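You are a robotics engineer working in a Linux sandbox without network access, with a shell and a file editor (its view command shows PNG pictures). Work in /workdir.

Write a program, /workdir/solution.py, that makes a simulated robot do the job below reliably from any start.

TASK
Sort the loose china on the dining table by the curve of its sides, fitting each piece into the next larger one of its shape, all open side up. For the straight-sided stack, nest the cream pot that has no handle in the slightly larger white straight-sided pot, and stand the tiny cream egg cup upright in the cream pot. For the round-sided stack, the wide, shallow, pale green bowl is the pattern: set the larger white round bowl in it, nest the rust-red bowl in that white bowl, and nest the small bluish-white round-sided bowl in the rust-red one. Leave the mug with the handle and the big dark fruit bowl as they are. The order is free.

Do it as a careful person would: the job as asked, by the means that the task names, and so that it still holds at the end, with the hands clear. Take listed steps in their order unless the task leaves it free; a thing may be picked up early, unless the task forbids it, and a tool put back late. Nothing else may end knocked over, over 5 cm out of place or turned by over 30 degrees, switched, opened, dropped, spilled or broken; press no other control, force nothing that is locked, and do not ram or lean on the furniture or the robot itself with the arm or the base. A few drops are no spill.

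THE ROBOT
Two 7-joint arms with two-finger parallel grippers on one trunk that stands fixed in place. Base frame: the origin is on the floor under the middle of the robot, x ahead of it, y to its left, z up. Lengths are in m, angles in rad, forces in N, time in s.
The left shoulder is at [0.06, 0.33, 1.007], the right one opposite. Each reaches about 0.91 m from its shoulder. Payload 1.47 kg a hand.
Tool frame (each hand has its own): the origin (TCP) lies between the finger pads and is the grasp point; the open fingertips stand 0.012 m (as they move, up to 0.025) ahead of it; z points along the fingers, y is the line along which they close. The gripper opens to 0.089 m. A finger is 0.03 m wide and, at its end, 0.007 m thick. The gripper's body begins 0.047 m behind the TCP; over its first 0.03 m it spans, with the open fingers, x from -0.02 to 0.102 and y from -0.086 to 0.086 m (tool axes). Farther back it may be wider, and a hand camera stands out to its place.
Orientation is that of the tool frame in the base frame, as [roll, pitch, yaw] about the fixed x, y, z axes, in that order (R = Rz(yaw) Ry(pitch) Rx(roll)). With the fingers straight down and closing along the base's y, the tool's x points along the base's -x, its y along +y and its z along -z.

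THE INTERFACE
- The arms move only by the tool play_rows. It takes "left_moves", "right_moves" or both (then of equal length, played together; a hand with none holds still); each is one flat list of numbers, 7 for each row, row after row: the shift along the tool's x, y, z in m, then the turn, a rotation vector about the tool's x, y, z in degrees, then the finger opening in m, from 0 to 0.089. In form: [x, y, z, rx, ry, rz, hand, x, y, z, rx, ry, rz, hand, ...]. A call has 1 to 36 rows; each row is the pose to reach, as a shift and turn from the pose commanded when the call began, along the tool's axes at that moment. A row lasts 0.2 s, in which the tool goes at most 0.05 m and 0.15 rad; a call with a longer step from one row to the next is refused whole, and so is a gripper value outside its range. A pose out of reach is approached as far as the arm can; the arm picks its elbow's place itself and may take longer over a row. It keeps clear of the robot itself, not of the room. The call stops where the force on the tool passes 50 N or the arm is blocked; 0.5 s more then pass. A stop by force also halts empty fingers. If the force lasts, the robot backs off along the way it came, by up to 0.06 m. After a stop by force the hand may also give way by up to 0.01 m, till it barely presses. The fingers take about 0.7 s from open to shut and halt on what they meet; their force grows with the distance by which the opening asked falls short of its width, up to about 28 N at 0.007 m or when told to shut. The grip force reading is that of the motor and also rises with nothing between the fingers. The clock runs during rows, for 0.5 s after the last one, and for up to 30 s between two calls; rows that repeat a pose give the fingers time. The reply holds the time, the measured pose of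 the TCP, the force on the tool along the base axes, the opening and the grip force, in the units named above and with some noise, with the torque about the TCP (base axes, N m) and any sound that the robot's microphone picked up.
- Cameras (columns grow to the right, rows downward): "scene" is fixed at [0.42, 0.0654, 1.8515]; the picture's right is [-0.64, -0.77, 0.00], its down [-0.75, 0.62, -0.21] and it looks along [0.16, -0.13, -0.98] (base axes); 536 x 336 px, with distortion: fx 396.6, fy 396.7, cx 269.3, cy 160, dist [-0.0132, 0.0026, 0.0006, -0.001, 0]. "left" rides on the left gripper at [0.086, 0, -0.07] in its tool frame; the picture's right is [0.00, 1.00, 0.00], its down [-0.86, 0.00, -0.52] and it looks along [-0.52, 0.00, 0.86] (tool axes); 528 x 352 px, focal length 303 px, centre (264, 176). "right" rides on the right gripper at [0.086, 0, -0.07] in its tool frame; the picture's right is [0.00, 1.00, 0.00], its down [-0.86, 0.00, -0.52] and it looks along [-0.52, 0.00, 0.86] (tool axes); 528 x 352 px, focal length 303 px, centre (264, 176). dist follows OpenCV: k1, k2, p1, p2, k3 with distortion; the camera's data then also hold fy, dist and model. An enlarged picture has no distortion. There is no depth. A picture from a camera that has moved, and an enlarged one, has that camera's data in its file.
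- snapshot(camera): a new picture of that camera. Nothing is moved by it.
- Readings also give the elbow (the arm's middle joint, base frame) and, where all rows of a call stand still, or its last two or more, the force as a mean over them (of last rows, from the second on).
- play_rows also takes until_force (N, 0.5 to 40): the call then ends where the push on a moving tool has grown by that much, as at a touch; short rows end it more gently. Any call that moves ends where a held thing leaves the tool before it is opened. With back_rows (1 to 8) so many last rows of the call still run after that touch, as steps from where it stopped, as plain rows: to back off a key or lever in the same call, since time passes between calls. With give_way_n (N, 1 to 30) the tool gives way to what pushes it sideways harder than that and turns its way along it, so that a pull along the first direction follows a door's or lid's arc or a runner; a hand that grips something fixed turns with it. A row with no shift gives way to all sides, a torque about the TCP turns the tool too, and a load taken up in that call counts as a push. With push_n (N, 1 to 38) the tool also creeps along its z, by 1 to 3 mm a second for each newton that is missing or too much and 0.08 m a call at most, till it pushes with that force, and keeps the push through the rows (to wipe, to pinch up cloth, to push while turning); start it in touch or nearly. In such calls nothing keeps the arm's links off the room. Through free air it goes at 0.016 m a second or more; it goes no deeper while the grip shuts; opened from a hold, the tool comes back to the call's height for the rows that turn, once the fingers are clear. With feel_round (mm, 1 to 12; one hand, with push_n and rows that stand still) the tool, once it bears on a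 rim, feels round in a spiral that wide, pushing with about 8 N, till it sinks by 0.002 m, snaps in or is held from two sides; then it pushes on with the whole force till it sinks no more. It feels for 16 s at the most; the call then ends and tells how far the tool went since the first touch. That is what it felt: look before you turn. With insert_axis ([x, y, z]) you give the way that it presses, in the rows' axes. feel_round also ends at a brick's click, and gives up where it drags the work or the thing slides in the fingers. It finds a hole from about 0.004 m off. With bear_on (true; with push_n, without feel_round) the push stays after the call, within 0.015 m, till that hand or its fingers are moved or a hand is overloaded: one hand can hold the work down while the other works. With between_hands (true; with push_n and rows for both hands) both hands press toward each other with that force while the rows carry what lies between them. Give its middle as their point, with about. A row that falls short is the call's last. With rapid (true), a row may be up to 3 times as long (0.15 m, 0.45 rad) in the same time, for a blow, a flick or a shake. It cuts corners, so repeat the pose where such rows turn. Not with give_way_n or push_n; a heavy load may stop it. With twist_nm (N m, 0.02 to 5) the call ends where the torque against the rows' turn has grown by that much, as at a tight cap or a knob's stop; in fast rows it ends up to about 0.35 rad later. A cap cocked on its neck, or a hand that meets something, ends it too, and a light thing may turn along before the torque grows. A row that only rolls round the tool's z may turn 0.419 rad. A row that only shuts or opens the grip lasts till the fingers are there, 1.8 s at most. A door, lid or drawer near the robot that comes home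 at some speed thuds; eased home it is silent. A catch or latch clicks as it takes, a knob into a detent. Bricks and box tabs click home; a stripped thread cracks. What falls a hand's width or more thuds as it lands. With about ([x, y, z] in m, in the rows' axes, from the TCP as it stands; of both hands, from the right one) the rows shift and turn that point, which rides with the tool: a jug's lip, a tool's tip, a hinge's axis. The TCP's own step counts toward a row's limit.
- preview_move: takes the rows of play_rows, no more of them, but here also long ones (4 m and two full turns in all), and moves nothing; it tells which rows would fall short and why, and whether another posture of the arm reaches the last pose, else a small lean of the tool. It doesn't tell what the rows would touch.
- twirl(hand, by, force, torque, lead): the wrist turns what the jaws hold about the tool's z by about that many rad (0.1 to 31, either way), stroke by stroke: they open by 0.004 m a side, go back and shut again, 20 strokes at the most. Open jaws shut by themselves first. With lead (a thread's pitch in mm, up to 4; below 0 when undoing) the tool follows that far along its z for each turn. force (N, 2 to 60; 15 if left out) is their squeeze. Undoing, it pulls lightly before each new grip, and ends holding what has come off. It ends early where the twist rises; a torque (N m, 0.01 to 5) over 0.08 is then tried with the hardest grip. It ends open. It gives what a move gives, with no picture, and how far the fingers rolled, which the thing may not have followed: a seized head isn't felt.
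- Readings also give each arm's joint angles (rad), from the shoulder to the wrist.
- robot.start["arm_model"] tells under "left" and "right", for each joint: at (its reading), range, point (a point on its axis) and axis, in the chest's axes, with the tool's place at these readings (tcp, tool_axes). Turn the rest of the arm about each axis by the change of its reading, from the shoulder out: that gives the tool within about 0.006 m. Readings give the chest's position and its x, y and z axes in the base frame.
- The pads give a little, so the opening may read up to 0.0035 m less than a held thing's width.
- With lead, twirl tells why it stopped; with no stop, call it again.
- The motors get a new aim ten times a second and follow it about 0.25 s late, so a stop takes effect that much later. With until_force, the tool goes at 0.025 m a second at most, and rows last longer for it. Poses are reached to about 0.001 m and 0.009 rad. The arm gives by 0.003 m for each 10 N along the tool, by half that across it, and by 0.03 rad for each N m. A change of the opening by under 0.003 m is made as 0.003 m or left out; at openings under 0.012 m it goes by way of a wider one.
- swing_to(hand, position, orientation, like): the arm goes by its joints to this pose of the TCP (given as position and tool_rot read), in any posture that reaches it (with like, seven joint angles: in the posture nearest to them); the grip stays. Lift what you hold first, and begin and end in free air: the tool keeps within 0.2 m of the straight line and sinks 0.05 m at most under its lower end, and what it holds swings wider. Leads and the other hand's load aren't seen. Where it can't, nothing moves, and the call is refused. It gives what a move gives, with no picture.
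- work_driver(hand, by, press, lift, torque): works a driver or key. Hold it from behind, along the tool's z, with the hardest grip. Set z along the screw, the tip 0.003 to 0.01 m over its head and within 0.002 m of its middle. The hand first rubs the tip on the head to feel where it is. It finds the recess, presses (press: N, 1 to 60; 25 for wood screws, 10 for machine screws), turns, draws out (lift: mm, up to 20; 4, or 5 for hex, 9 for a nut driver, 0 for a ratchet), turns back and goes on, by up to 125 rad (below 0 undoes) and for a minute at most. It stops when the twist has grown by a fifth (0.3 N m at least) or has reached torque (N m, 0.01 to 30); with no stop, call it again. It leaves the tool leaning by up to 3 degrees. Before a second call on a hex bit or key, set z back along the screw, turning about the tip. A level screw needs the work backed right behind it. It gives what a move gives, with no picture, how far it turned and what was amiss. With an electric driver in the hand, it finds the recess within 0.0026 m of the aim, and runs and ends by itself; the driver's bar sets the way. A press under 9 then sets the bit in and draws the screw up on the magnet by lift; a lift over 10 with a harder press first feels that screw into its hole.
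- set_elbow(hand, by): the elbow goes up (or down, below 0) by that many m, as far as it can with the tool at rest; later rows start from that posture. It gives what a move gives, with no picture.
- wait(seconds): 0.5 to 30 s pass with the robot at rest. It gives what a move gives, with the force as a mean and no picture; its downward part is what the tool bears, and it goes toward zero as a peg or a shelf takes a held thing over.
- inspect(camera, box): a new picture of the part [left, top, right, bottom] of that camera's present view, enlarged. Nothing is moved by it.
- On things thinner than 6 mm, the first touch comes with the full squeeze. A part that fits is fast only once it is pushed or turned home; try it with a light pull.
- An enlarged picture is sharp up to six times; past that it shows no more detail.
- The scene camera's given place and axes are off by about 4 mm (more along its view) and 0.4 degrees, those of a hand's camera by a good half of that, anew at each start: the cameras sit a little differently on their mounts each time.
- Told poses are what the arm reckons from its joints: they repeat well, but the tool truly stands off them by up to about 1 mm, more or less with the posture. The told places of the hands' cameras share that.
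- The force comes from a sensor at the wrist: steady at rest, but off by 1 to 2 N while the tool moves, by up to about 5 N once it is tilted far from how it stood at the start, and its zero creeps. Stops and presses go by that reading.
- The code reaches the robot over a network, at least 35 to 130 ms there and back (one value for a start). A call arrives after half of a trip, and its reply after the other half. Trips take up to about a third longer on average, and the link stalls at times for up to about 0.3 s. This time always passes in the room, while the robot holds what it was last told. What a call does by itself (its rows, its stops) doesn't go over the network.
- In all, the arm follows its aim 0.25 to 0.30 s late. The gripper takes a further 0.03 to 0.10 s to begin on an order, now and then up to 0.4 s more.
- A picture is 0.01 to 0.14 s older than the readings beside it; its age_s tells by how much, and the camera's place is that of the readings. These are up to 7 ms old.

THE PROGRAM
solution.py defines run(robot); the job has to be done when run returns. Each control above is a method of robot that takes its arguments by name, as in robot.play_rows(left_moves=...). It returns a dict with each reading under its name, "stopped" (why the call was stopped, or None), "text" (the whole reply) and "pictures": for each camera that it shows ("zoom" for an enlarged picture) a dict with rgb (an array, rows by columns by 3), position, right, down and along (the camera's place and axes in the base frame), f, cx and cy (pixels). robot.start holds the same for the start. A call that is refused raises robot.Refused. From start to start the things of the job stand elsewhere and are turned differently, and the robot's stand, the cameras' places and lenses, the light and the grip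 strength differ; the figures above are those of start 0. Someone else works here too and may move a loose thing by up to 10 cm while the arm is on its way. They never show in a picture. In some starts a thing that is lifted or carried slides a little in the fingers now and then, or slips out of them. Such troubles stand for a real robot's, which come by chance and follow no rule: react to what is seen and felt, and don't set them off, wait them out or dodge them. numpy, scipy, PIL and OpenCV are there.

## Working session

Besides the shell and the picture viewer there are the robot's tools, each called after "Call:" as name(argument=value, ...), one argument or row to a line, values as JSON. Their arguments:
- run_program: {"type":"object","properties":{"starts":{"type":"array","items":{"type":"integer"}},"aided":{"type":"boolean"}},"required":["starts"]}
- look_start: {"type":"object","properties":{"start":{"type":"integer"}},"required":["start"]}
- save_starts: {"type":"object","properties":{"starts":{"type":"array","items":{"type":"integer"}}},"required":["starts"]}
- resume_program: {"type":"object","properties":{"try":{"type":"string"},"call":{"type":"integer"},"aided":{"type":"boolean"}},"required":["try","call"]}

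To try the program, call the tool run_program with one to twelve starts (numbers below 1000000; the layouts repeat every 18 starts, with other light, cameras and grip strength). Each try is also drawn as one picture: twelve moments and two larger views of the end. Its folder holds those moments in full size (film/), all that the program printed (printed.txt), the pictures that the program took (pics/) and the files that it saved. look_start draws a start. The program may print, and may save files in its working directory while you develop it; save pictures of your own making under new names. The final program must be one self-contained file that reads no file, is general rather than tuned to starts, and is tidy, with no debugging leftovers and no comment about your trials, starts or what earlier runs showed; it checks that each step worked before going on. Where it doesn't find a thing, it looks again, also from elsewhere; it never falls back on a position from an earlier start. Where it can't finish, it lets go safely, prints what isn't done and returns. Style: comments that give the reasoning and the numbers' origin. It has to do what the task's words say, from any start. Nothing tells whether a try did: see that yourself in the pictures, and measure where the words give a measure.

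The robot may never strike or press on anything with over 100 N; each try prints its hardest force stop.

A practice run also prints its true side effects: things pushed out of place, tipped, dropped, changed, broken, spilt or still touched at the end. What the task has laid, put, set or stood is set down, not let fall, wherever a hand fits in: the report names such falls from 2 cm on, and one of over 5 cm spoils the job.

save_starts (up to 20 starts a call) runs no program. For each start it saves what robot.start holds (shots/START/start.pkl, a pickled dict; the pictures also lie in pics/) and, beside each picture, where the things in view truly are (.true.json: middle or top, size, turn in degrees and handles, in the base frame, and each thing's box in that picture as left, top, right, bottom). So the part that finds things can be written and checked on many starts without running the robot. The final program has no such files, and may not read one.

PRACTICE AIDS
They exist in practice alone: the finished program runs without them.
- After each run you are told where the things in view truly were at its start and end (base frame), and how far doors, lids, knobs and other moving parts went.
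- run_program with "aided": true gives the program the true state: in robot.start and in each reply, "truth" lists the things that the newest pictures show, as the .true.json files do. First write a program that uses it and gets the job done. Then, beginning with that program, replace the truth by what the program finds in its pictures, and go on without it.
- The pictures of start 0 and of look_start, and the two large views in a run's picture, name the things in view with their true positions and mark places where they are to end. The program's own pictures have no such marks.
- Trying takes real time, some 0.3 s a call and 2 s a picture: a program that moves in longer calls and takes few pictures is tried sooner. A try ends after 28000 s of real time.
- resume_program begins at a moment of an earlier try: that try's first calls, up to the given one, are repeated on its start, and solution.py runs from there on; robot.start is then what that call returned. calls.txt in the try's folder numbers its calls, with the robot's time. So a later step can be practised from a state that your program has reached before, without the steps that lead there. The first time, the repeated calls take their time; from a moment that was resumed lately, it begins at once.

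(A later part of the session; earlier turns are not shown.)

Call:
run_program(
  starts=[500,501,502,503,504,505,506,507,508,509,510,511],
)

```text
start 500: the program ran to its end; ended at 298 s after 208 calls; force stops 0; side effects: none; picture: runs/045_start500/film.png
truly, at the start (base frame, m): sugar pot middle [0.632, -0.05, 0.788], turned 53.0 degrees; sugar basin1 top [0.807, -0.163, 0.765], turned 40.0 degrees; egg cup middle [0.526, -0.024, 0.784], turned -63.0 degrees; counter sugar top [0.632, -0.05, 0.765], turned 53.0 degrees; cereal bowl middle [0.63, -0.28, 0.788], turned 90.0 degrees; pasta bowl4 top [0.81, 0.06, 0.767], turned 90.0 degrees; soup bowl middle [0.594, 0.148, 0.791], turned -49.0 degrees; cereal bowl4 top [0.63, -0.28, 0.767], turned 90.0 degrees; dessert dish middle [0.8, -0.305, 0.783], turned -97.0 degrees; soup bowl3 top [0.594, 0.148, 0.767], turned -49.0 degrees
truly, at the end (base frame, m): sugar pot middle [0.805, -0.167, 0.793], turned 3.0 degrees; sugar basin1 top [0.804, -0.167, 0.765], turned 43.0 degrees; egg cup middle [0.808, -0.164, 0.794], turned -156.0 degrees; counter sugar top [0.805, -0.167, 0.77], turned 3.0 degrees; cereal bowl middle [0.801, 0.063, 0.795], turned 106.0 degrees; pasta bowl4 top [0.81, 0.06, 0.767], turned 90.0 degrees; soup bowl middle [0.799, 0.064, 0.805], turned 178.0 degrees; cereal bowl4 top [0.801, 0.063, 0.774], turned 106.0 degrees; dessert dish middle [0.805, 0.066, 0.804], turned -56.0 degrees; soup bowl3 top [0.799, 0.064, 0.781], turned 178.0 degrees; napkin middle [0.679, -0.498, 0.761], its own corners [[0.818, -0.635, 0.761], [0.808, -0.36, 0.762], [0.541, -0.361, 0.766], [0.541, -0.639, 0.761]], 99% lying open
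truly, parts that move: right dining table drawer slides from 0 (shut) to 605 (open) mm: 0 at the start, 0 to 0 on the way, 0 at the end; left dining table drawer slides from 0 (shut) to 605 (open) mm: 0 at the start, 0 to 0 on the way, 0 at the end
The right arm sets the cream pot in the white pot.
The right arm sets the egg cup in the cream pot.
The left arm sets the white bowl in the pale green bowl.
The left arm sets the rust-red bowl in the white bowl.
The right arm sets the small bluish-white bowl down for the other arm.
The left arm sets the small bluish-white bowl in the rust-red bowl.

start 501: the program ran to its end; ended at 307 s after 207 calls; force stops 0; side effects: none; picture: runs/045_start501/film.png
truly, at the start (base frame, m): sugar pot middle [0.573, 0.015, 0.788], turned -113.0 degrees; sugar basin1 top [0.797, 0.006, 0.765], turned 140.0 degrees; egg cup middle [0.583, 0.131, 0.784], turned -76.0 degrees; counter sugar top [0.573, 0.015, 0.765], turned -113.0 degrees; cereal bowl middle [0.63, -0.13, 0.788], turned 90.0 degrees; pasta bowl4 top [0.81, 0.21, 0.767], turned 90.0 degrees; soup bowl middle [0.606, 0.26, 0.791], turned -80.0 degrees; cereal bowl4 top [0.63, -0.13, 0.767], turned 90.0 degrees; dessert dish middle [0.841, -0.209, 0.783], turned 57.0 degrees; soup bowl3 top [0.606, 0.26, 0.767], turned -80.0 degrees
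truly, at the end (base frame, m): sugar pot middle [0.792, 0.004, 0.793], turned 179.0 degrees; sugar basin1 top [0.79, 0.006, 0.765], turned 145.0 degrees; egg cup middle [0.795, 0.004, 0.794], turned 176.0 degrees; counter sugar top [0.792, 0.004, 0.77], turned 179.0 degrees; cereal bowl middle [0.802, 0.208, 0.795], turned 179.0 degrees; pasta bowl4 top [0.81, 0.21, 0.767], turned 90.0 degrees; soup bowl middle [0.801, 0.208, 0.805], turned -141.0 degrees; cereal bowl4 top [0.802, 0.208, 0.774], turned 179.0 degrees; dessert dish middle [0.802, 0.209, 0.804], turned -17.0 degrees; soup bowl3 top [0.801, 0.208, 0.781], turned -141.0 degrees; napkin middle [0.697, 0.552, 0.761], its own corners [[0.867, 0.42, 0.762], [0.833, 0.7, 0.764], [0.547, 0.674, 0.761], [0.58, 0.396, 0.761]], 100% lying open
truly, parts that move: right dining table drawer slides from 0 (shut) to 605 (open) mm: 0 at the start, 0 to 0 on the way, 0 at the end; left dining table drawer slides from 0 (shut) to 605 (open) mm: 0 at the start, 0 to 0 on the way, 0 at the end
The left arm sets the cream pot in the white pot.
The left arm sets the egg cup in the cream pot.
The left arm sets the white bowl in the pale green bowl.
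The left arm sets the rust-red bowl in the white bowl.
The right arm sets the small bluish-white bowl down for the other arm.
The left arm sets the small bluish-white bowl in the rust-red bowl.

start 502: the program ran to its end; ended at 317 s after 207 calls; force stops 0; side effects: none; picture: runs/045_start502/film.png
truly, at the start (base frame, m): sugar pot middle [0.562, -0.013, 0.788], turned -75.0 degrees; sugar basin1 top [0.787, -0.092, 0.765], turned 116.0 degrees; egg cup middle [0.549, 0.088, 0.784], turned 134.0 degrees; counter sugar top [0.562, -0.013, 0.765], turned -75.0 degrees; cereal bowl middle [0.63, -0.23, 0.788], turned 90.0 degrees; pasta bowl4 top [0.81, 0.11, 0.767], turned 90.0 degrees; soup bowl middle [0.61, 0.21, 0.791], turned 90.0 degrees; cereal bowl4 top [0.63, -0.23, 0.767], turned 90.0 degrees; dessert dish middle [0.816, -0.287, 0.783], turned -12.0 degrees; soup bowl3 top [0.61, 0.21, 0.767], turned 90.0 degrees
truly, at the end (base frame, m): sugar pot middle [0.787, -0.095, 0.793], turned -129.0 degrees; sugar basin1 top [0.787, -0.095, 0.765], turned 115.0 degrees; egg cup middle [0.79, -0.092, 0.794], turned 27.0 degrees; counter sugar top [0.787, -0.095, 0.77], turned -129.0 degrees; cereal bowl middle [0.801, 0.113, 0.795], turned 149.0 degrees; pasta bowl4 top [0.81, 0.11, 0.767], turned 90.0 degrees; soup bowl middle [0.798, 0.113, 0.805], turned -4.0 degrees; cereal bowl4 top [0.801, 0.113, 0.774], turned 149.0 degrees; dessert dish middle [0.802, 0.109, 0.804], turned -109.0 degrees; soup bowl3 top [0.798, 0.113, 0.781], turned -4.0 degrees; napkin middle [0.679, -0.448, 0.761], its own corners [[0.818, -0.585, 0.761], [0.808, -0.31, 0.762], [0.541, -0.311, 0.766], [0.541, -0.589, 0.761]], 99% lying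 open; napkin middle [0.697, 0.453, 0.761], its own corners [[0.867, 0.32, 0.762], [0.833, 0.6, 0.764], [0.547, 0.575, 0.761], [0.58, 0.296, 0.761]], 100% lying open
truly, parts that move: right dining table drawer slides from 0 (shut) to 605 (open) mm: 0 at the start, 0 to 0 on the way, 0 at the end
The right arm sets the cream pot in the white pot.
The right arm sets the egg cup in the cream pot.
The left arm sets the white bowl in the pale green bowl.
The left arm sets the rust-red bowl in the white bowl.
The right arm sets the small bluish-white bowl down for the other arm.
The left arm sets the small bluish-white bowl in the rust-red bowl.

start 503: the program ran to its end; ended at 249 s after 182 calls; force stops 0; side effects: none; picture: runs/045_start503/film.png
truly, at the start (base frame, m): sugar pot middle [0.649, -0.075, 0.788], turned -177.0 degrees; sugar basin1 top [0.771, -0.178, 0.765], turned 103.0 degrees; egg cup middle [0.539, -0.019, 0.784], turned 118.0 degrees; counter sugar top [0.649, -0.075, 0.765], turned -177.0 degrees; cereal bowl middle [0.579, -0.28, 0.788], turned 109.0 degrees; pasta bowl4 top [0.81, 0.01, 0.767], turned 90.0 degrees; soup bowl middle [0.555, 0.105, 0.791], turned -91.0 degrees; cereal bowl4 top [0.579, -0.28, 0.767], turned 109.0 degrees; dessert dish middle [0.84, -0.421, 0.783], turned 117.0 degrees; soup bowl3 top [0.555, 0.105, 0.767], turned -91.0 degrees
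truly, at the end (base frame, m): sugar pot middle [0.769, -0.174, 0.793], turned -107.0 degrees; sugar basin1 top [0.77, -0.178, 0.765], turned 103.0 degrees; egg cup middle [0.77, -0.177, 0.794], turned 135.0 degrees; counter sugar top [0.769, -0.174, 0.77], turned -107.0 degrees; cereal bowl middle [0.803, 0.013, 0.795], turned -142.0 degrees; pasta bowl4 top [0.81, 0.01, 0.767], turned 90.0 degrees; soup bowl middle [0.801, 0.014, 0.805], turned 147.0 degrees; cereal bowl4 top [0.803, 0.013, 0.774], turned -142.0 degrees; dessert dish middle [0.806, 0.015, 0.804], turned 164.0 degrees; soup bowl3 top [0.801, 0.014, 0.781], turned 147.0 degrees; napkin middle [0.679, -0.548, 0.761], its own corners [[0.818, -0.685, 0.761], [0.808, -0.41, 0.762], [0.541, -0.411, 0.766], [0.541, -0.689, 0.761]], 99% lying open
truly, parts that move: left dining table drawer slides from 0 (shut) to 605 (open) mm: 0 at the start, 0 to 0 on the way, 0 at the end; right dining table drawer slides from 0 (shut) to 605 (open) mm: 0 at the start, 0 to 0 on the way, 0 at the end
The right arm sets the cream pot in the white pot.
The right arm sets the egg cup in the cream pot.
The right arm sets the white bowl in the pale green bowl.
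The left arm sets the rust-red bowl in the white bowl.
The right arm sets the small bluish-white bowl in the rust-red bowl.

start 504: the program ran to its end; ended at 300 s after 214 calls; force stops 0; side effects: none; picture: runs/045_start504/film.png
truly, at the start (base frame, m): sugar pot middle [0.532, 0.029, 0.788], turned -95.0 degrees; sugar basin1 top [0.748, -0.105, 0.765], turned 8.0 degrees; egg cup middle [0.53, -0.059, 0.784], turned 4.0 degrees; counter sugar top [0.532, 0.029, 0.765], turned -95.0 degrees; cereal bowl middle [0.589, -0.204, 0.788], turned 11.0 degrees; pasta bowl4 top [0.81, 0.11, 0.767], turned 90.0 degrees; soup bowl middle [0.597, 0.2, 0.791], turned 77.0 degrees; cereal bowl4 top [0.589, -0.204, 0.767], turned 11.0 degrees; dessert dish middle [0.834, -0.292, 0.783], turned 1.0 degrees; soup bowl3 top [0.597, 0.2, 0.767], turned 77.0 degrees; sugar basin middle [0.748, -0.105, 0.79], turned 8.0 degrees
truly, at the end (base frame, m): sugar pot middle [0.743, -0.106, 0.793], turned 136.0 degrees; sugar basin1 top [0.743, -0.105, 0.765], turned 10.0 degrees; egg cup middle [0.745, -0.102, 0.794], turned -63.0 degrees; counter sugar top [0.743, -0.106, 0.77], turned 136.0 degrees; cereal bowl middle [0.803, 0.118, 0.795], turned 65.0 degrees; pasta bowl4 top [0.81, 0.11, 0.767], turned 90.0 degrees; soup bowl middle [0.802, 0.119, 0.805], turned -43.0 degrees; cereal bowl4 top [0.803, 0.118, 0.774], turned 65.0 degrees; dessert dish middle [0.806, 0.117, 0.804], turned 58.0 degrees; soup bowl3 top [0.802, 0.119, 0.781], turned -43.0 degrees; napkin middle [0.679, -0.448, 0.761], its own corners [[0.818, -0.585, 0.761], [0.808, -0.31, 0.762], [0.541, -0.311, 0.766], [0.541, -0.589, 0.761]], 99% lying open; napkin middle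 [0.697, 0.453, 0.761], its own corners [[0.867, 0.32, 0.762], [0.833, 0.6, 0.764], [0.547, 0.575, 0.761], [0.58, 0.296, 0.761]], 100% lying open
truly, parts that move: right dining table drawer slides from 0 (shut) to 605 (open) mm: 0 at the start, 0 to 0 on the way, 0 at the end
The right arm sets the cream pot in the white pot.
The right arm sets the egg cup in the cream pot.
The left arm sets the white bowl in the pale green bowl.
The left arm sets the rust-red bowl in the white bowl.
The right arm sets the small bluish-white bowl down for the other arm.
The left arm sets the small bluish-white bowl in the rust-red bowl.

start 505: the program ran to its end; ended at 282 s after 185 calls; force stops 0; side effects: none; picture: runs/045_start505/film.png
truly, at the start (base frame, m): sugar pot middle [0.68, -0.14, 0.788], turned 22.0 degrees; sugar basin1 top [0.82, -0.21, 0.765], turned 90.0 degrees; egg cup middle [0.579, -0.193, 0.784], turned -80.0 degrees; counter sugar top [0.68, -0.14, 0.765], turned 22.0 degrees; cereal bowl middle [0.68, -0.33, 0.788], turned 90.0 degrees; pasta bowl4 top [0.86, 0.01, 0.767], turned 90.0 degrees; soup bowl middle [0.607, 0.118, 0.791], turned 96.0 degrees; cereal bowl4 top [0.68, -0.33, 0.767], turned 90.0 degrees; dessert dish middle [0.856, -0.352, 0.783], turned 109.0 degrees; soup bowl3 top [0.607, 0.118, 0.767], turned 96.0 degrees
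truly, at the end (base frame, m): sugar pot middle [0.817, -0.217, 0.793], turned -23.0 degrees; sugar basin1 top [0.818, -0.215, 0.765], turned 89.0 degrees; egg cup middle [0.821, -0.208, 0.794], turned -145.0 degrees; counter sugar top [0.817, -0.217, 0.77], turned -23.0 degrees; cereal bowl middle [0.851, 0.011, 0.795], turned 179.0 degrees; pasta bowl4 top [0.86, 0.01, 0.767], turned 90.0 degrees; soup bowl middle [0.848, 0.011, 0.805], turned -1.0 degrees; cereal bowl4 top [0.851, 0.011, 0.774], turned 179.0 degrees; dessert dish middle [0.853, 0.012, 0.804], turned 94.0 degrees; soup bowl3 top [0.848, 0.011, 0.781], turned -1.0 degrees; napkin middle [0.729, -0.548, 0.761], its own corners [[0.868, -0.685, 0.761], [0.858, -0.41, 0.762], [0.591, -0.411, 0.766], [0.591, -0.689, 0.761]], 99% lying open
truly, parts that move: right dining table drawer slides from 0 (shut) to 605 (open) mm: 0 at the start, 0 to 0 on the way, 0 at the end; left dining table drawer slides from 0 (shut) to 605 (open) mm: 0 at the start, 0 to 0 on the way, 0 at the end
The right arm sets the cream pot in the white pot.
The right arm sets the egg cup in the cream pot.
The right arm sets the white bowl in the pale green bowl.
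The left arm sets the rust-red bowl in the white bowl.
The right arm sets the small bluish-white bowl in the rust-red bowl.

start 506: the program ran to its end; ended at 314 s after 208 calls; force stops 0; side effects: none; picture: runs/045_start506/film.png
truly, at the start (base frame, m): sugar pot middle [0.536, -0.037, 0.788], turned -85.0 degrees; sugar basin1 top [0.821, -0.138, 0.765], turned 3.0 degrees; egg cup middle [0.588, 0.055, 0.784], turned 166.0 degrees; counter sugar top [0.536, -0.037, 0.765], turned -85.0 degrees; cereal bowl middle [0.63, -0.23, 0.788], turned 90.0 degrees; pasta bowl4 top [0.81, 0.11, 0.767], turned 90.0 degrees; soup bowl middle [0.605, 0.188, 0.791], turned 100.0 degrees; cereal bowl4 top [0.63, -0.23, 0.767], turned 90.0 degrees; dessert dish middle [0.817, -0.265, 0.783], turned 2.0 degrees; soup bowl3 top [0.605, 0.188, 0.767], turned 100.0 degrees
truly, at the end (base frame, m): sugar pot middle [0.822, -0.145, 0.793], turned -180.0 degrees; egg cup middle [0.825, -0.141, 0.794], turned 91.0 degrees; counter sugar top [0.822, -0.145, 0.77], turned -180.0 degrees; cereal bowl middle [0.8, 0.112, 0.795], turned 139.0 degrees; pasta bowl4 top [0.81, 0.11, 0.767], turned 90.0 degrees; soup bowl middle [0.799, 0.111, 0.805], turned 18.0 degrees; cereal bowl4 top [0.8, 0.112, 0.774], turned 139.0 degrees; dessert dish middle [0.796, 0.108, 0.804], turned -107.0 degrees; soup bowl3 top [0.799, 0.111, 0.781], turned 18.0 degrees; napkin middle [0.679, -0.448, 0.761], its own corners [[0.818, -0.585, 0.761], [0.808, -0.31, 0.762], [0.541, -0.311, 0.766], [0.541, -0.589, 0.761]], 99% lying open; napkin middle [0.697, 0.453, 0.761], its own corners [[0.867, 0.32, 0.762], [0.833, 0.6, 0.764], [0.547, 0.575, 0.761], [0.58, 0.296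, 0.761]], 100% lying open
The right arm sets the cream pot in the white pot.
The right arm sets the egg cup in the cream pot.
The left arm sets the white bowl in the pale green bowl.
The left arm sets the rust-red bowl in the white bowl.
The right arm sets the small bluish-white bowl down for the other arm.
The left arm sets the small bluish-white bowl in the rust-red bowl.

start 507: the program ran to its end; ended at 318 s after 207 calls; force stops 0; side effects: none; picture: runs/045_start507/film.png
truly, at the start (base frame, m): sugar pot middle [0.552, -0.004, 0.788], turned 83.0 degrees; sugar basin1 top [0.816, -0.137, 0.765], turned 24.0 degrees; egg cup middle [0.644, 0.028, 0.784], turned 156.0 degrees; counter sugar top [0.552, -0.004, 0.765], turned 83.0 degrees; cereal bowl middle [0.63, -0.23, 0.788], turned 90.0 degrees; pasta bowl4 top [0.81, 0.11, 0.767], turned 90.0 degrees; soup bowl middle [0.61, 0.21, 0.791], turned 90.0 degrees; cereal bowl4 top [0.63, -0.23, 0.767], turned 90.0 degrees; dessert dish middle [0.817, -0.304, 0.783], turned -161.0 degrees; soup bowl3 top [0.61, 0.21, 0.767], turned 90.0 degrees
truly, at the end (base frame, m): sugar pot middle [0.815, -0.143, 0.793], turned -4.0 degrees; sugar basin1 top [0.812, -0.142, 0.765], turned 25.0 degrees; egg cup middle [0.818, -0.138, 0.794], turned 101.0 degrees; cereal bowl middle [0.797, 0.11, 0.795], turned 109.0 degrees; pasta bowl4 top [0.81, 0.11, 0.767], turned 90.0 degrees; soup bowl middle [0.796, 0.109, 0.805], turned 18.0 degrees; cereal bowl4 top [0.797, 0.11, 0.774], turned 109.0 degrees; dessert dish middle [0.795, 0.105, 0.804], turned 102.0 degrees; soup bowl3 top [0.796, 0.109, 0.781], turned 18.0 degrees; napkin middle [0.679, -0.448, 0.761], its own corners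 [[0.818, -0.585, 0.761], [0.808, -0.31, 0.762], [0.541, -0.311, 0.766], [0.541, -0.589, 0.761]], 99% lying open; napkin middle [0.697, 0.452, 0.761], its own corners [[0.867, 0.32, 0.762], [0.833, 0.6, 0.764], [0.547, 0.574, 0.761], [0.58, 0.296, 0.761]], 100% lying open
truly, parts that move: right dining table drawer slides from 0 (shut) to 605 (open) mm: 0 at the start, 0 to 0 on the way, 0 at the end; left dining table drawer slides from 0 (shut) to 605 (open) mm: 0 at the start, 0 to 0 on the way, 0 at the end
The right arm sets the cream pot in the white pot.
The right arm sets the egg cup in the cream pot.
The left arm sets the white bowl in the pale green bowl.
The left arm sets the rust-red bowl in the white bowl.
The right arm sets the small bluish-white bowl down for the other arm.
The left arm sets the small bluish-white bowl in the rust-red bowl.

start 508: the program ran to its end; ended at 338 s after 235 calls; force stops 0; side effects: none; picture: runs/045_start508/film.png
truly, at the start (base frame, m): sugar pot middle [0.587, 0.036, 0.788], turned -4.0 degrees; sugar basin1 top [0.738, 0.031, 0.765], turned -105.0 degrees; egg cup middle [0.612, 0.176, 0.784], turned 151.0 degrees; counter sugar top [0.587, 0.036, 0.765], turned -4.0 degrees; cereal bowl middle [0.572, -0.111, 0.788], turned -4.0 degrees; pasta bowl4 top [0.81, 0.21, 0.767], turned 90.0 degrees; soup bowl middle [0.578, 0.312, 0.791], turned 99.0 degrees; cereal bowl4 top [0.572, -0.111, 0.767], turned -4.0 degrees; dessert dish middle [0.851, -0.243, 0.783], turned 9.0 degrees; soup bowl3 top [0.578, 0.312, 0.767], turned 99.0 degrees; napkin middle [0.679, -0.348, 0.761], its own corners [[0.818, -0.485, 0.761], [0.808, -0.21, 0.762], [0.541, -0.211, 0.766], [0.541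, -0.489, 0.761]], 99% lying open; sugar basin middle [0.738, 0.031, 0.79], turned -105.0 degrees
truly, at the end (base frame, m): sugar pot middle [0.732, 0.03, 0.793], turned -98.0 degrees; sugar basin1 top [0.732, 0.034, 0.765], turned -106.0 degrees; egg cup middle [0.736, 0.031, 0.794], turned 91.0 degrees; counter sugar top [0.732, 0.03, 0.77], turned -98.0 degrees; cereal bowl middle [0.802, 0.214, 0.795], turned -18.0 degrees; pasta bowl4 top [0.81, 0.21, 0.767], turned 90.0 degrees; soup bowl middle [0.801, 0.214, 0.805], turned 22.0 degrees; cereal bowl4 top [0.802, 0.214, 0.774], turned -18.0 degrees; dessert dish middle [0.799, 0.214, 0.804], turned 10.0 degrees; soup bowl3 top [0.801, 0.214, 0.781], turned 22.0 degrees; napkin middle [0.697, 0.552, 0.761], its own corners [[0.867, 0.42, 0.762], [0.833, 0.7, 0.764], [0.547, 0.674, 0.761], [0.58, 0.396, 0.761]], 100% lying open
truly, parts that move: right dining table drawer slides from 0 (shut) to 605 (open) mm: 0 at the start, 0 to 0 on the way, 0 at the end
The left arm sets the cream pot in the white pot.
The left arm sets the egg cup in the cream pot.
The left arm sets the white bowl in the pale green bowl.
Setback: the left arm was stopped in row 10 (left hand): the held thing left the tool; the commanded pose is now the measured one.
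The left arm sets the white bowl in the pale green bowl.
The left arm sets the rust-red bowl in the white bowl.
The right arm sets the small bluish-white bowl down for the other arm.
The left arm sets the small bluish-white bowl in the rust-red bowl.

start 509: the program ran to its end; ended at 318 s after 233 calls; force stops 0; side effects: none; picture: runs/045_start509/film.png
truly, at the start (base frame, m): sugar pot middle [0.604, -0.084, 0.788], turned 19.0 degrees; sugar basin1 top [0.743, -0.072, 0.765], turned -167.0 degrees; egg cup middle [0.59, 0.035, 0.784], turned -152.0 degrees; counter sugar top [0.604, -0.084, 0.765], turned 19.0 degrees; cereal bowl middle [0.607, -0.228, 0.788], turned -176.0 degrees; pasta bowl4 top [0.81, 0.11, 0.767], turned 90.0 degrees; soup bowl middle [0.562, 0.186, 0.791], turned 176.0 degrees; cereal bowl4 top [0.607, -0.228, 0.767], turned -176.0 degrees; dessert dish middle [0.799, -0.217, 0.783], turned 160.0 degrees; soup bowl3 top [0.562, 0.186, 0.767], turned 176.0 degrees
truly, at the end (base frame, m): sugar pot middle [0.742, -0.078, 0.793], turned -123.0 degrees; sugar basin1 top [0.74, -0.076, 0.765], turned -167.0 degrees; egg cup middle [0.743, -0.074, 0.794], turned 175.0 degrees; counter sugar top [0.742, -0.078, 0.77], turned -123.0 degrees; cereal bowl middle [0.801, 0.11, 0.795], turned -117.0 degrees; pasta bowl4 top [0.81, 0.11, 0.767], turned 90.0 degrees; soup bowl middle [0.8, 0.109, 0.805], turned 83.0 degrees; cereal bowl4 top [0.801, 0.11, 0.774], turned -117.0 degrees; dessert dish middle [0.799, 0.11, 0.804], turned 64.0 degrees; soup bowl3 top [0.8, 0.109, 0.781], turned 83.0 degrees; napkin middle [0.679, -0.448, 0.761], its own corners [[0.818, -0.585, 0.761], [0.808, -0.31, 0.762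], [0.541, -0.311, 0.766], [0.541, -0.589, 0.761]], 99% lying open; napkin middle [0.697, 0.452, 0.761], its own corners [[0.867, 0.32, 0.762], [0.833, 0.6, 0.764], [0.547, 0.574, 0.761], [0.58, 0.296, 0.761]], 100% lying open
truly, parts that move: right dining table drawer slides from 0 (shut) to 605 (open) mm: 0 at the start, 0 to 0 on the way, 0 at the end
The right arm sets the cream pot in the white pot.
Setback: the cream pot is not where it was.
The right arm sets the cream pot in the white pot.
The right arm sets the egg cup in the cream pot.
The left arm sets the white bowl in the pale green bowl.
The left arm sets the rust-red bowl in the white bowl.
The right arm sets the small bluish-white bowl down for the other arm.
The left arm sets the small bluish-white bowl in the rust-red bowl.

start 510: the program ran to its end; ended at 324 s after 235 calls; force stops 0; side effects: none; picture: runs/045_start510/film.png
truly, at the start (base frame, m): sugar pot middle [0.575, -0.054, 0.788], turned 111.0 degrees; sugar basin1 top [0.748, -0.071, 0.765], turned -3.0 degrees; egg cup middle [0.54, 0.054, 0.784], turned 163.0 degrees; counter sugar top [0.575, -0.054, 0.765], turned 111.0 degrees; cereal bowl middle [0.569, -0.207, 0.788], turned -175.0 degrees; pasta bowl4 top [0.81, 0.11, 0.767], turned 90.0 degrees; soup bowl middle [0.596, 0.203, 0.791], turned 165.0 degrees; cereal bowl4 top [0.569, -0.207, 0.767], turned -175.0 degrees; dessert dish middle [0.827, -0.325, 0.784], turned -135.0 degrees; soup bowl3 top [0.596, 0.203, 0.767], turned 165.0 degrees
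truly, at the end (base frame, m): sugar pot middle [0.746, -0.075, 0.793], turned 25.0 degrees; sugar basin1 top [0.748, -0.071, 0.765], turned -3.0 degrees; egg cup middle [0.748, -0.071, 0.794], turned 142.0 degrees; counter sugar top [0.746, -0.075, 0.77], turned 25.0 degrees; cereal bowl middle [0.799, 0.114, 0.795], turned -96.0 degrees; pasta bowl4 top [0.81, 0.11, 0.767], turned 90.0 degrees; soup bowl middle [0.796, 0.115, 0.805], turned 84.0 degrees; cereal bowl4 top [0.799, 0.114, 0.774], turned -96.0 degrees; dessert dish middle [0.792, 0.116, 0.804], turned 122.0 degrees; soup bowl3 top [0.796, 0.115, 0.781], turned 84.0 degrees; napkin middle [0.679, -0.448, 0.761], its own corners [[0.818, -0.585, 0.761], [0.808, -0.31, 0.762], [0.541, -0.311, 0.766], [0.541, -0.589, 0.761]], 99% lying open; napkin middle [0.697, 0.452, 0.761], its own corners [[0.867, 0.32, 0.762], [0.833, 0.6, 0.764], [0.547, 0.574, 0.761], [0.58, 0.296, 0.761]], 100% lying open
truly, parts that move: right dining table drawer slides from 0 (shut) to 605 (open) mm: 0 at the start, 0 to 0 on the way, 0 at the end
The right arm sets the cream pot in the white pot.
The right arm sets the egg cup in the cream pot.
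The left arm sets the white bowl in the pale green bowl.
The left arm sets the rust-red bowl in the white bowl.
The right arm sets the small bluish-white bowl down for the other arm.
The left arm sets the small bluish-white bowl in the rust-red bowl.
Setback: the left arm was stopped in row 9 (left hand): the held thing left the tool; the commanded pose is now the measured one.
The left arm sets the small bluish-white bowl in the rust-red bowl.

start 511: the program ran to its end; ended at 281 s after 206 calls; force stops 0; side effects: none; picture: runs/045_start511/film.png
truly, at the start (base frame, m): sugar pot middle [0.536, -0.048, 0.788], turned 92.0 degrees; sugar basin1 top [0.806, -0.127, 0.765], turned 26.0 degrees; egg cup middle [0.674, -0.084, 0.784], turned -73.0 degrees; counter sugar top [0.536, -0.048, 0.765], turned 92.0 degrees; cereal bowl middle [0.63, -0.23, 0.788], turned 90.0 degrees; pasta bowl4 top [0.81, 0.11, 0.767], turned 90.0 degrees; soup bowl middle [0.61, 0.21, 0.791], turned 90.0 degrees; cereal bowl4 top [0.63, -0.23, 0.767], turned 90.0 degrees; dessert dish middle [0.793, -0.297, 0.784], turned -80.0 degrees; soup bowl3 top [0.61, 0.21, 0.767], turned 90.0 degrees
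truly, at the end (base frame, m): sugar pot middle [0.803, -0.127, 0.793], turned 27.0 degrees; sugar basin1 top [0.803, -0.131, 0.765], turned 24.0 degrees; egg cup middle [0.806, -0.128, 0.794], turned -39.0 degrees; counter sugar top [0.803, -0.127, 0.77], turned 27.0 degrees; cereal bowl middle [0.799, 0.114, 0.795], turned 110.0 degrees; pasta bowl4 top [0.81, 0.11, 0.767], turned 90.0 degrees; soup bowl middle [0.797, 0.115, 0.805], turned 7.0 degrees; cereal bowl4 top [0.799, 0.114, 0.774], turned 110.0 degrees; dessert dish middle [0.797, 0.113, 0.804], turned -40.0 degrees; soup bowl3 top [0.797, 0.115, 0.781], turned 7.0 degrees; napkin middle [0.679, -0.448, 0.761], its own corners [[0.818, -0.585, 0.761], [0.808, -0.31, 0.762], [0.541, -0.311, 0.766], [0.541, -0.589, 0.761]], 99% lying open; napkin middle [0.697, 0.452, 0.761], its own corners [[0.867, 0.32, 0.762], [0.833, 0.6, 0.764], [0.547, 0.574, 0.761], [0.58, 0.296, 0.761]], 100% lying open
truly, parts that move: right dining table drawer slides from 0 (shut) to 605 (open) mm: 0 at the start, 0 to 0 on the way, 0 at the end; left dining table drawer slides from 0 (shut) to 605 (open) mm: 0 at the start, 0 to 0 on the way, 0 at the end
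The right arm sets the cream pot in the white pot.
The right arm sets the egg cup in the cream pot.
The left arm sets the white bowl in the pale green bowl.
The left arm sets the rust-red bowl in the white bowl.
The right arm sets the small bluish-white bowl down for the other arm.
The left arm sets the small bluish-white bowl in the rust-red bowl.
```

View /workdir/runs/045_start510/film.png

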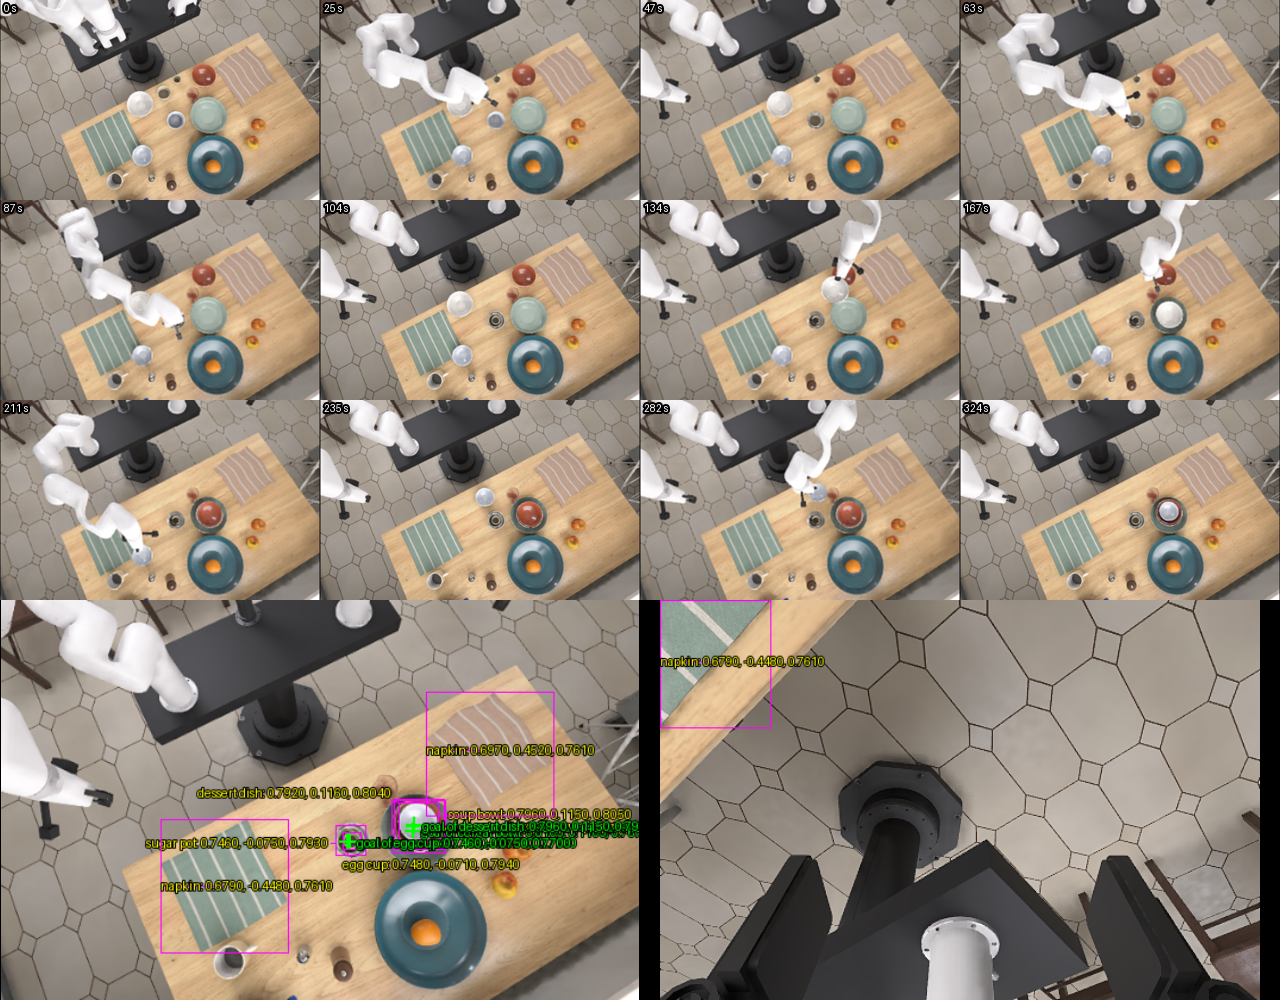

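Call:
run_program(
  starts=[512,513,514,515,516,517],
)

```text
start 512: the program ran to its end; ended at 262 s after 177 calls; force stops 0; side effects: none; picture: runs/046_start512/film.png
truly, at the start (base frame, m): sugar pot middle [0.645, -0.161, 0.788], turned -2.0 degrees; sugar basin1 top [0.825, -0.181, 0.765], turned -108.0 degrees; egg cup middle [0.596, -0.081, 0.784], turned 0.0 degrees; counter sugar top [0.645, -0.161, 0.765], turned -2.0 degrees; cereal bowl middle [0.63, -0.33, 0.788], turned 90.0 degrees; pasta bowl4 top [0.81, 0.01, 0.767], turned 90.0 degrees; soup bowl middle [0.573, 0.069, 0.791], turned -124.0 degrees; cereal bowl4 top [0.63, -0.33, 0.767], turned 90.0 degrees; dessert dish middle [0.801, -0.379, 0.783], turned 180.0 degrees; soup bowl3 top [0.573, 0.069, 0.767], turned -124.0 degrees; pasta bowl middle [0.81, 0.01, 0.783], turned 90.0 degrees; napkin middle [0.697, 0.353, 0.761], its own corners [[0.867, 0.22, 0.762], [0.833, 0.5, 0.764], [0.547, 0.475, 0.761], [0.58, 0.196, 0.761]], 100% lying open
truly, at the end (base frame, m): sugar pot middle [0.825, -0.186, 0.793], turned -75.0 degrees; sugar basin1 top [0.823, -0.183, 0.765], turned -108.0 degrees; egg cup middle [0.829, -0.183, 0.794], turned -68.0 degrees; counter sugar top [0.825, -0.186, 0.77], turned -75.0 degrees; cereal bowl middle [0.802, 0.013, 0.795], turned -154.0 degrees; pasta bowl4 top [0.81, 0.01, 0.767], turned 90.0 degrees; soup bowl middle [0.799, 0.013, 0.805], turned 129.0 degrees; cereal bowl4 top [0.802, 0.013, 0.774], turned -154.0 degrees; dessert dish middle [0.805, 0.014, 0.804], turned -102.0 degrees; soup bowl3 top [0.799, 0.013, 0.781], turned 129.0 degrees; napkin middle [0.679, -0.548, 0.761], its own corners [[0.818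, -0.685, 0.761], [0.808, -0.41, 0.762], [0.541, -0.411, 0.766], [0.541, -0.689, 0.761]], 99% lying open
truly, parts that move: right dining table drawer slides from 0 (shut) to 605 (open) mm: 0 at the start, 0 to 0 on the way, 0 at the end; left dining table drawer slides from 0 (shut) to 605 (open) mm: 0 at the start, 0 to 0 on the way, 0 at the end
The right arm sets the cream pot in the white pot.
The right arm sets the egg cup in the cream pot.
The right arm sets the white bowl in the pale green bowl.
The left arm sets the rust-red bowl in the white bowl.
The right arm sets the small bluish-white bowl in the rust-red bowl.

start 513: the program ran to its end; ended at 300 s after 212 calls; force stops 0; side effects: none; picture: runs/046_start513/film.png
truly, at the start (base frame, m): sugar pot middle [0.592, -0.082, 0.788], turned -116.0 degrees; sugar basin1 top [0.744, -0.079, 0.765], turned -92.0 degrees; egg cup middle [0.525, 0.019, 0.784], turned 10.0 degrees; counter sugar top [0.592, -0.082, 0.765], turned -116.0 degrees; cereal bowl middle [0.63, -0.23, 0.788], turned 90.0 degrees; pasta bowl4 top [0.81, 0.11, 0.767], turned 90.0 degrees; soup bowl middle [0.566, 0.189, 0.791], turned 2.0 degrees; cereal bowl4 top [0.63, -0.23, 0.767], turned 90.0 degrees; dessert dish middle [0.817, -0.255, 0.783], turned -37.0 degrees; soup bowl3 top [0.566, 0.189, 0.767], turned 2.0 degrees
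truly, at the end (base frame, m): sugar pot middle [0.741, -0.085, 0.793], turned 158.0 degrees; sugar basin1 top [0.74, -0.081, 0.765], turned -94.0 degrees; egg cup middle [0.743, -0.079, 0.794], turned -42.0 degrees; counter sugar top [0.741, -0.085, 0.77], turned 158.0 degrees; cereal bowl middle [0.804, 0.113, 0.795], turned 108.0 degrees; pasta bowl4 top [0.81, 0.11, 0.767], turned 90.0 degrees; soup bowl middle [0.802, 0.113, 0.805], turned -119.0 degrees; cereal bowl4 top [0.804, 0.113, 0.774], turned 108.0 degrees; dessert dish middle [0.804, 0.114, 0.804], turned -148.0 degrees; soup bowl3 top [0.802, 0.113, 0.781], turned -119.0 degrees; napkin middle [0.679, -0.448, 0.761], its own corners [[0.818, -0.585, 0.761], [0.808, -0.31, 0.762], [0.541, -0.311, 0.766], [0.541, -0.589, 0.761]], 99% lying open; napkin middle [0.697, 0.453, 0.761], its own corners [[0.867, 0.32, 0.762], [0.833, 0.6, 0.764], [0.547, 0.575, 0.761], [0.58, 0.296, 0.761]], 100% lying open
truly, parts that move: right dining table drawer slides from 0 (shut) to 605 (open) mm: 0 at the start, 0 to 0 on the way, 0 at the end
The right arm sets the cream pot in the white pot.
The right arm sets the egg cup in the cream pot.
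The left arm sets the white bowl in the pale green bowl.
The left arm sets the rust-red bowl in the white bowl.
The right arm sets the small bluish-white bowl down for the other arm.
The left arm sets the small bluish-white bowl in the rust-red bowl.

start 514: the program ran to its end; ended at 301 s after 207 calls; force stops 0; side effects: none; picture: runs/046_start514/film.png
truly, at the start (base frame, m): sugar pot middle [0.578, -0.012, 0.788], turned -23.0 degrees; sugar basin1 top [0.812, -0.059, 0.765], turned 45.0 degrees; egg cup middle [0.576, 0.123, 0.784], turned 180.0 degrees; counter sugar top [0.578, -0.012, 0.765], turned -23.0 degrees; cereal bowl middle [0.555, -0.18, 0.788], turned 90.0 degrees; pasta bowl4 top [0.81, 0.16, 0.767], turned 90.0 degrees; soup bowl middle [0.596, 0.24, 0.791], turned 94.0 degrees; cereal bowl4 top [0.555, -0.18, 0.767], turned 90.0 degrees; dessert dish middle [0.795, -0.21, 0.783], turned 16.0 degrees; soup bowl3 top [0.596, 0.24, 0.767], turned 94.0 degrees; napkin middle [0.679, -0.398, 0.761], its own corners [[0.818, -0.535, 0.761], [0.808, -0.26, 0.762], [0.541, -0.261, 0.766], [0.541, -0.539, 0.761]], 99% lying open
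truly, at the end (base frame, m): sugar pot middle [0.811, -0.066, 0.793], turned -93.0 degrees; sugar basin1 top [0.81, -0.065, 0.765], turned 46.0 degrees; egg cup middle [0.812, -0.057, 0.794], turned 107.0 degrees; counter sugar top [0.811, -0.066, 0.77], turned -93.0 degrees; cereal bowl middle [0.803, 0.163, 0.795], turned 144.0 degrees; pasta bowl4 top [0.81, 0.16, 0.767], turned 90.0 degrees; soup bowl middle [0.801, 0.163, 0.805], turned -9.0 degrees; cereal bowl4 top [0.803, 0.163, 0.774], turned 144.0 degrees; dessert dish middle [0.806, 0.163, 0.804], turned 90.0 degrees; soup bowl3 top [0.801, 0.163, 0.781], turned -9.0 degrees; napkin middle [0.697, 0.503, 0.761], its own corners [[0.867, 0.37, 0.762], [0.833, 0.65, 0.764], [0.547, 0.625, 0.761], [0.58, 0.346, 0.761]], 100% lying open; napkin middle [0.679, -0.398, 0.761], its own corners [[0.818, -0.535, 0.761], [0.808, -0.26, 0.762], [0.541, -0.261, 0.766], [0.541, -0.539, 0.761]], 99% lying open
truly, parts that move: right dining table drawer slides from 0 (shut) to 605 (open) mm: 0 at the start, 0 to 0 on the way, 0 at the end
The right arm sets the cream pot in the white pot.
The right arm sets the egg cup in the cream pot.
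The left arm sets the white bowl in the pale green bowl.
The left arm sets the rust-red bowl in the white bowl.
The right arm sets the small bluish-white bowl down for the other arm.
The left arm sets the small bluish-white bowl in the rust-red bowl.

start 515: the program ran to its end; ended at 339 s after 239 calls; force stops 0; side effects: none; picture: runs/046_start515/film.png
truly, at the start (base frame, m): sugar pot middle [0.647, 0.037, 0.788], turned -173.0 degrees; sugar basin1 top [0.781, -0.007, 0.765], turned -155.0 degrees; egg cup middle [0.542, 0.145, 0.784], turned 148.0 degrees; counter sugar top [0.647, 0.037, 0.765], turned -173.0 degrees; cereal bowl middle [0.63, -0.13, 0.788], turned 90.0 degrees; pasta bowl4 top [0.81, 0.21, 0.767], turned 90.0 degrees; soup bowl middle [0.61, 0.31, 0.791], turned 90.0 degrees; cereal bowl4 top [0.63, -0.13, 0.767], turned 90.0 degrees; dessert dish middle [0.79, -0.14, 0.783], turned 88.0 degrees; soup bowl3 top [0.61, 0.31, 0.767], turned 90.0 degrees
truly, at the end (base frame, m): sugar pot middle [0.777, -0.01, 0.793], turned 180.0 degrees; sugar basin1 top [0.777, -0.005, 0.765], turned -156.0 degrees; egg cup middle [0.78, -0.001, 0.794], turned 77.0 degrees; counter sugar top [0.777, -0.01, 0.77], turned 180.0 degrees; cereal bowl middle [0.798, 0.215, 0.795], turned 150.0 degrees; pasta bowl4 top [0.81, 0.21, 0.767], turned 90.0 degrees; soup bowl middle [0.797, 0.216, 0.805], turned 41.0 degrees; cereal bowl4 top [0.798, 0.215, 0.774], turned 150.0 degrees; dessert dish middle [0.793, 0.218, 0.804], turned 135.0 degrees; soup bowl3 top [0.797, 0.216, 0.781], turned 41.0 degrees; napkin middle [0.697, 0.552, 0.761], its own corners [[0.867, 0.42, 0.762], [0.833, 0.7, 0.764], [0.547, 0.674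, 0.761], [0.58, 0.396, 0.761]], 100% lying open
truly, parts that move: right dining table drawer slides from 0 (shut) to 605 (open) mm: 0 at the start, 0 to 0 on the way, 0 at the end
The right arm sets the cream pot in the white pot.
Setback: the cream pot is not where it was.
The right arm sets the cream pot in the white pot.
The right arm sets the egg cup in the cream pot.
The left arm sets the white bowl in the pale green bowl.
The left arm sets the rust-red bowl in the white bowl.
The right arm sets the small bluish-white bowl down for the other arm.
The left arm sets the small bluish-white bowl in the rust-red bowl.

start 516: the program ran to its end; ended at 284 s after 206 calls; force stops 0; side effects: none; picture: runs/046_start516/film.png
truly, at the start (base frame, m): sugar pot middle [0.611, -0.113, 0.788], turned 107.0 degrees; sugar basin1 top [0.794, -0.13, 0.765], turned -2.0 degrees; egg cup middle [0.706, -0.024, 0.784], turned 139.0 degrees; counter sugar top [0.611, -0.113, 0.765], turned 107.0 degrees; cereal bowl middle [0.68, -0.28, 0.788], turned 90.0 degrees; pasta bowl4 top [0.86, 0.06, 0.767], turned 90.0 degrees; soup bowl middle [0.617, 0.106, 0.791], turned -168.0 degrees; cereal bowl4 top [0.68, -0.28, 0.767], turned 90.0 degrees; dessert dish middle [0.886, -0.345, 0.783], turned -97.0 degrees; soup bowl3 top [0.617, 0.106, 0.767], turned -168.0 degrees
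truly, at the end (base frame, m): sugar pot middle [0.791, -0.125, 0.793], turned 162.0 degrees; sugar basin1 top [0.79, -0.126, 0.765], turned -2.0 degrees; egg cup middle [0.793, -0.127, 0.794], turned 139.0 degrees; counter sugar top [0.791, -0.125, 0.77], turned 162.0 degrees; cereal bowl middle [0.861, 0.055, 0.795], turned 139.0 degrees; pasta bowl4 top [0.86, 0.06, 0.767], turned 90.0 degrees; soup bowl middle [0.861, 0.054, 0.805], turned 116.0 degrees; cereal bowl4 top [0.861, 0.055, 0.774], turned 139.0 degrees; dessert dish middle [0.861, 0.053, 0.804], turned -34.0 degrees; soup bowl3 top [0.861, 0.054, 0.781], turned 116.0 degrees; napkin middle [0.729, -0.498, 0.761], its own corners [[0.868, -0.635, 0.761], [0.858, -0.36, 0.762], [0.591, -0.361, 0.766], [0.591, -0.639, 0.761]], 99% lying open
truly, parts that move: right dining table drawer slides from 0 (shut) to 605 (open) mm: 0 at the start, 0 to 0 on the way, 0 at the end; left dining table drawer slides from 0 (shut) to 605 (open) mm: 0 at the start, 0 to 0 on the way, 0 at the end
The right arm sets the cream pot in the white pot.
Setback: the cream pot is not where it was.
The right arm sets the cream pot in the white pot.
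The right arm sets the egg cup in the cream pot.
The left arm sets the white bowl in the pale green bowl.
The left arm sets the rust-red bowl in the white bowl.
The right arm sets the small bluish-white bowl in the rust-red bowl.

start 517: the program ran to its end; ended at 380 s after 283 calls; force stops 0; side effects: none; picture: runs/046_start517/film.png
truly, at the start (base frame, m): sugar pot middle [0.55, -0.083, 0.788], turned 53.0 degrees; sugar basin1 top [0.775, -0.169, 0.765], turned 179.0 degrees; egg cup middle [0.554, 0.044, 0.784], turned -6.0 degrees; counter sugar top [0.55, -0.083, 0.765], turned 53.0 degrees; cereal bowl middle [0.63, -0.23, 0.788], turned 90.0 degrees; pasta bowl4 top [0.81, 0.11, 0.767], turned 90.0 degrees; soup bowl middle [0.581, 0.207, 0.791], turned -173.0 degrees; cereal bowl4 top [0.63, -0.23, 0.767], turned 90.0 degrees; dessert dish middle [0.837, -0.315, 0.783], turned -50.0 degrees; soup bowl3 top [0.581, 0.207, 0.767], turned -173.0 degrees
truly, at the end (base frame, m): sugar pot middle [0.771, -0.175, 0.793], turned 134.0 degrees; egg cup middle [0.774, -0.172, 0.794], turned -69.0 degrees; counter sugar top [0.771, -0.175, 0.77], turned 134.0 degrees; cereal bowl middle [0.8, 0.115, 0.795], turned 45.0 degrees; pasta bowl4 top [0.81, 0.109, 0.767], turned 87.0 degrees; soup bowl middle [0.8, 0.115, 0.805], turned -31.0 degrees; cereal bowl4 top [0.8, 0.115, 0.774], turned 45.0 degrees; dessert dish middle [0.797, 0.113, 0.804], turned 170.0 degrees; soup bowl3 top [0.8, 0.115, 0.781], turned -31.0 degrees; napkin middle [0.679, -0.448, 0.761], its own corners [[0.818, -0.585, 0.761], [0.808, -0.31, 0.762], [0.541, -0.311, 0.766], [0.541, -0.589, 0.761]], 99% lying open; napkin middle [0.697, 0.453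, 0.761], its own corners [[0.867, 0.32, 0.762], [0.833, 0.6, 0.764], [0.547, 0.575, 0.761], [0.58, 0.296, 0.761]], 100% lying open
truly, parts that move: right dining table drawer slides from 0 (shut) to 605 (open) mm: 0 at the start, 0 to 0 on the way, 0 at the end
The right arm sets the cream pot in the white pot.
The right arm sets the egg cup in the cream pot.
The left arm sets the white bowl in the pale green bowl.
The left arm sets the rust-red bowl in the white bowl.
Setback: the left arm was stopped in row 1 (left hand): the held thing left the tool; the commanded pose is now the measured one.
Setback: the white bowl is not in its place.
The left arm sets the white bowl in the pale green bowl.
The left arm sets the rust-red bowl in the white bowl.
The right arm sets the small bluish-white bowl down for the other arm.
The left arm sets the small bluish-white bowl in the rust-red bowl.
```

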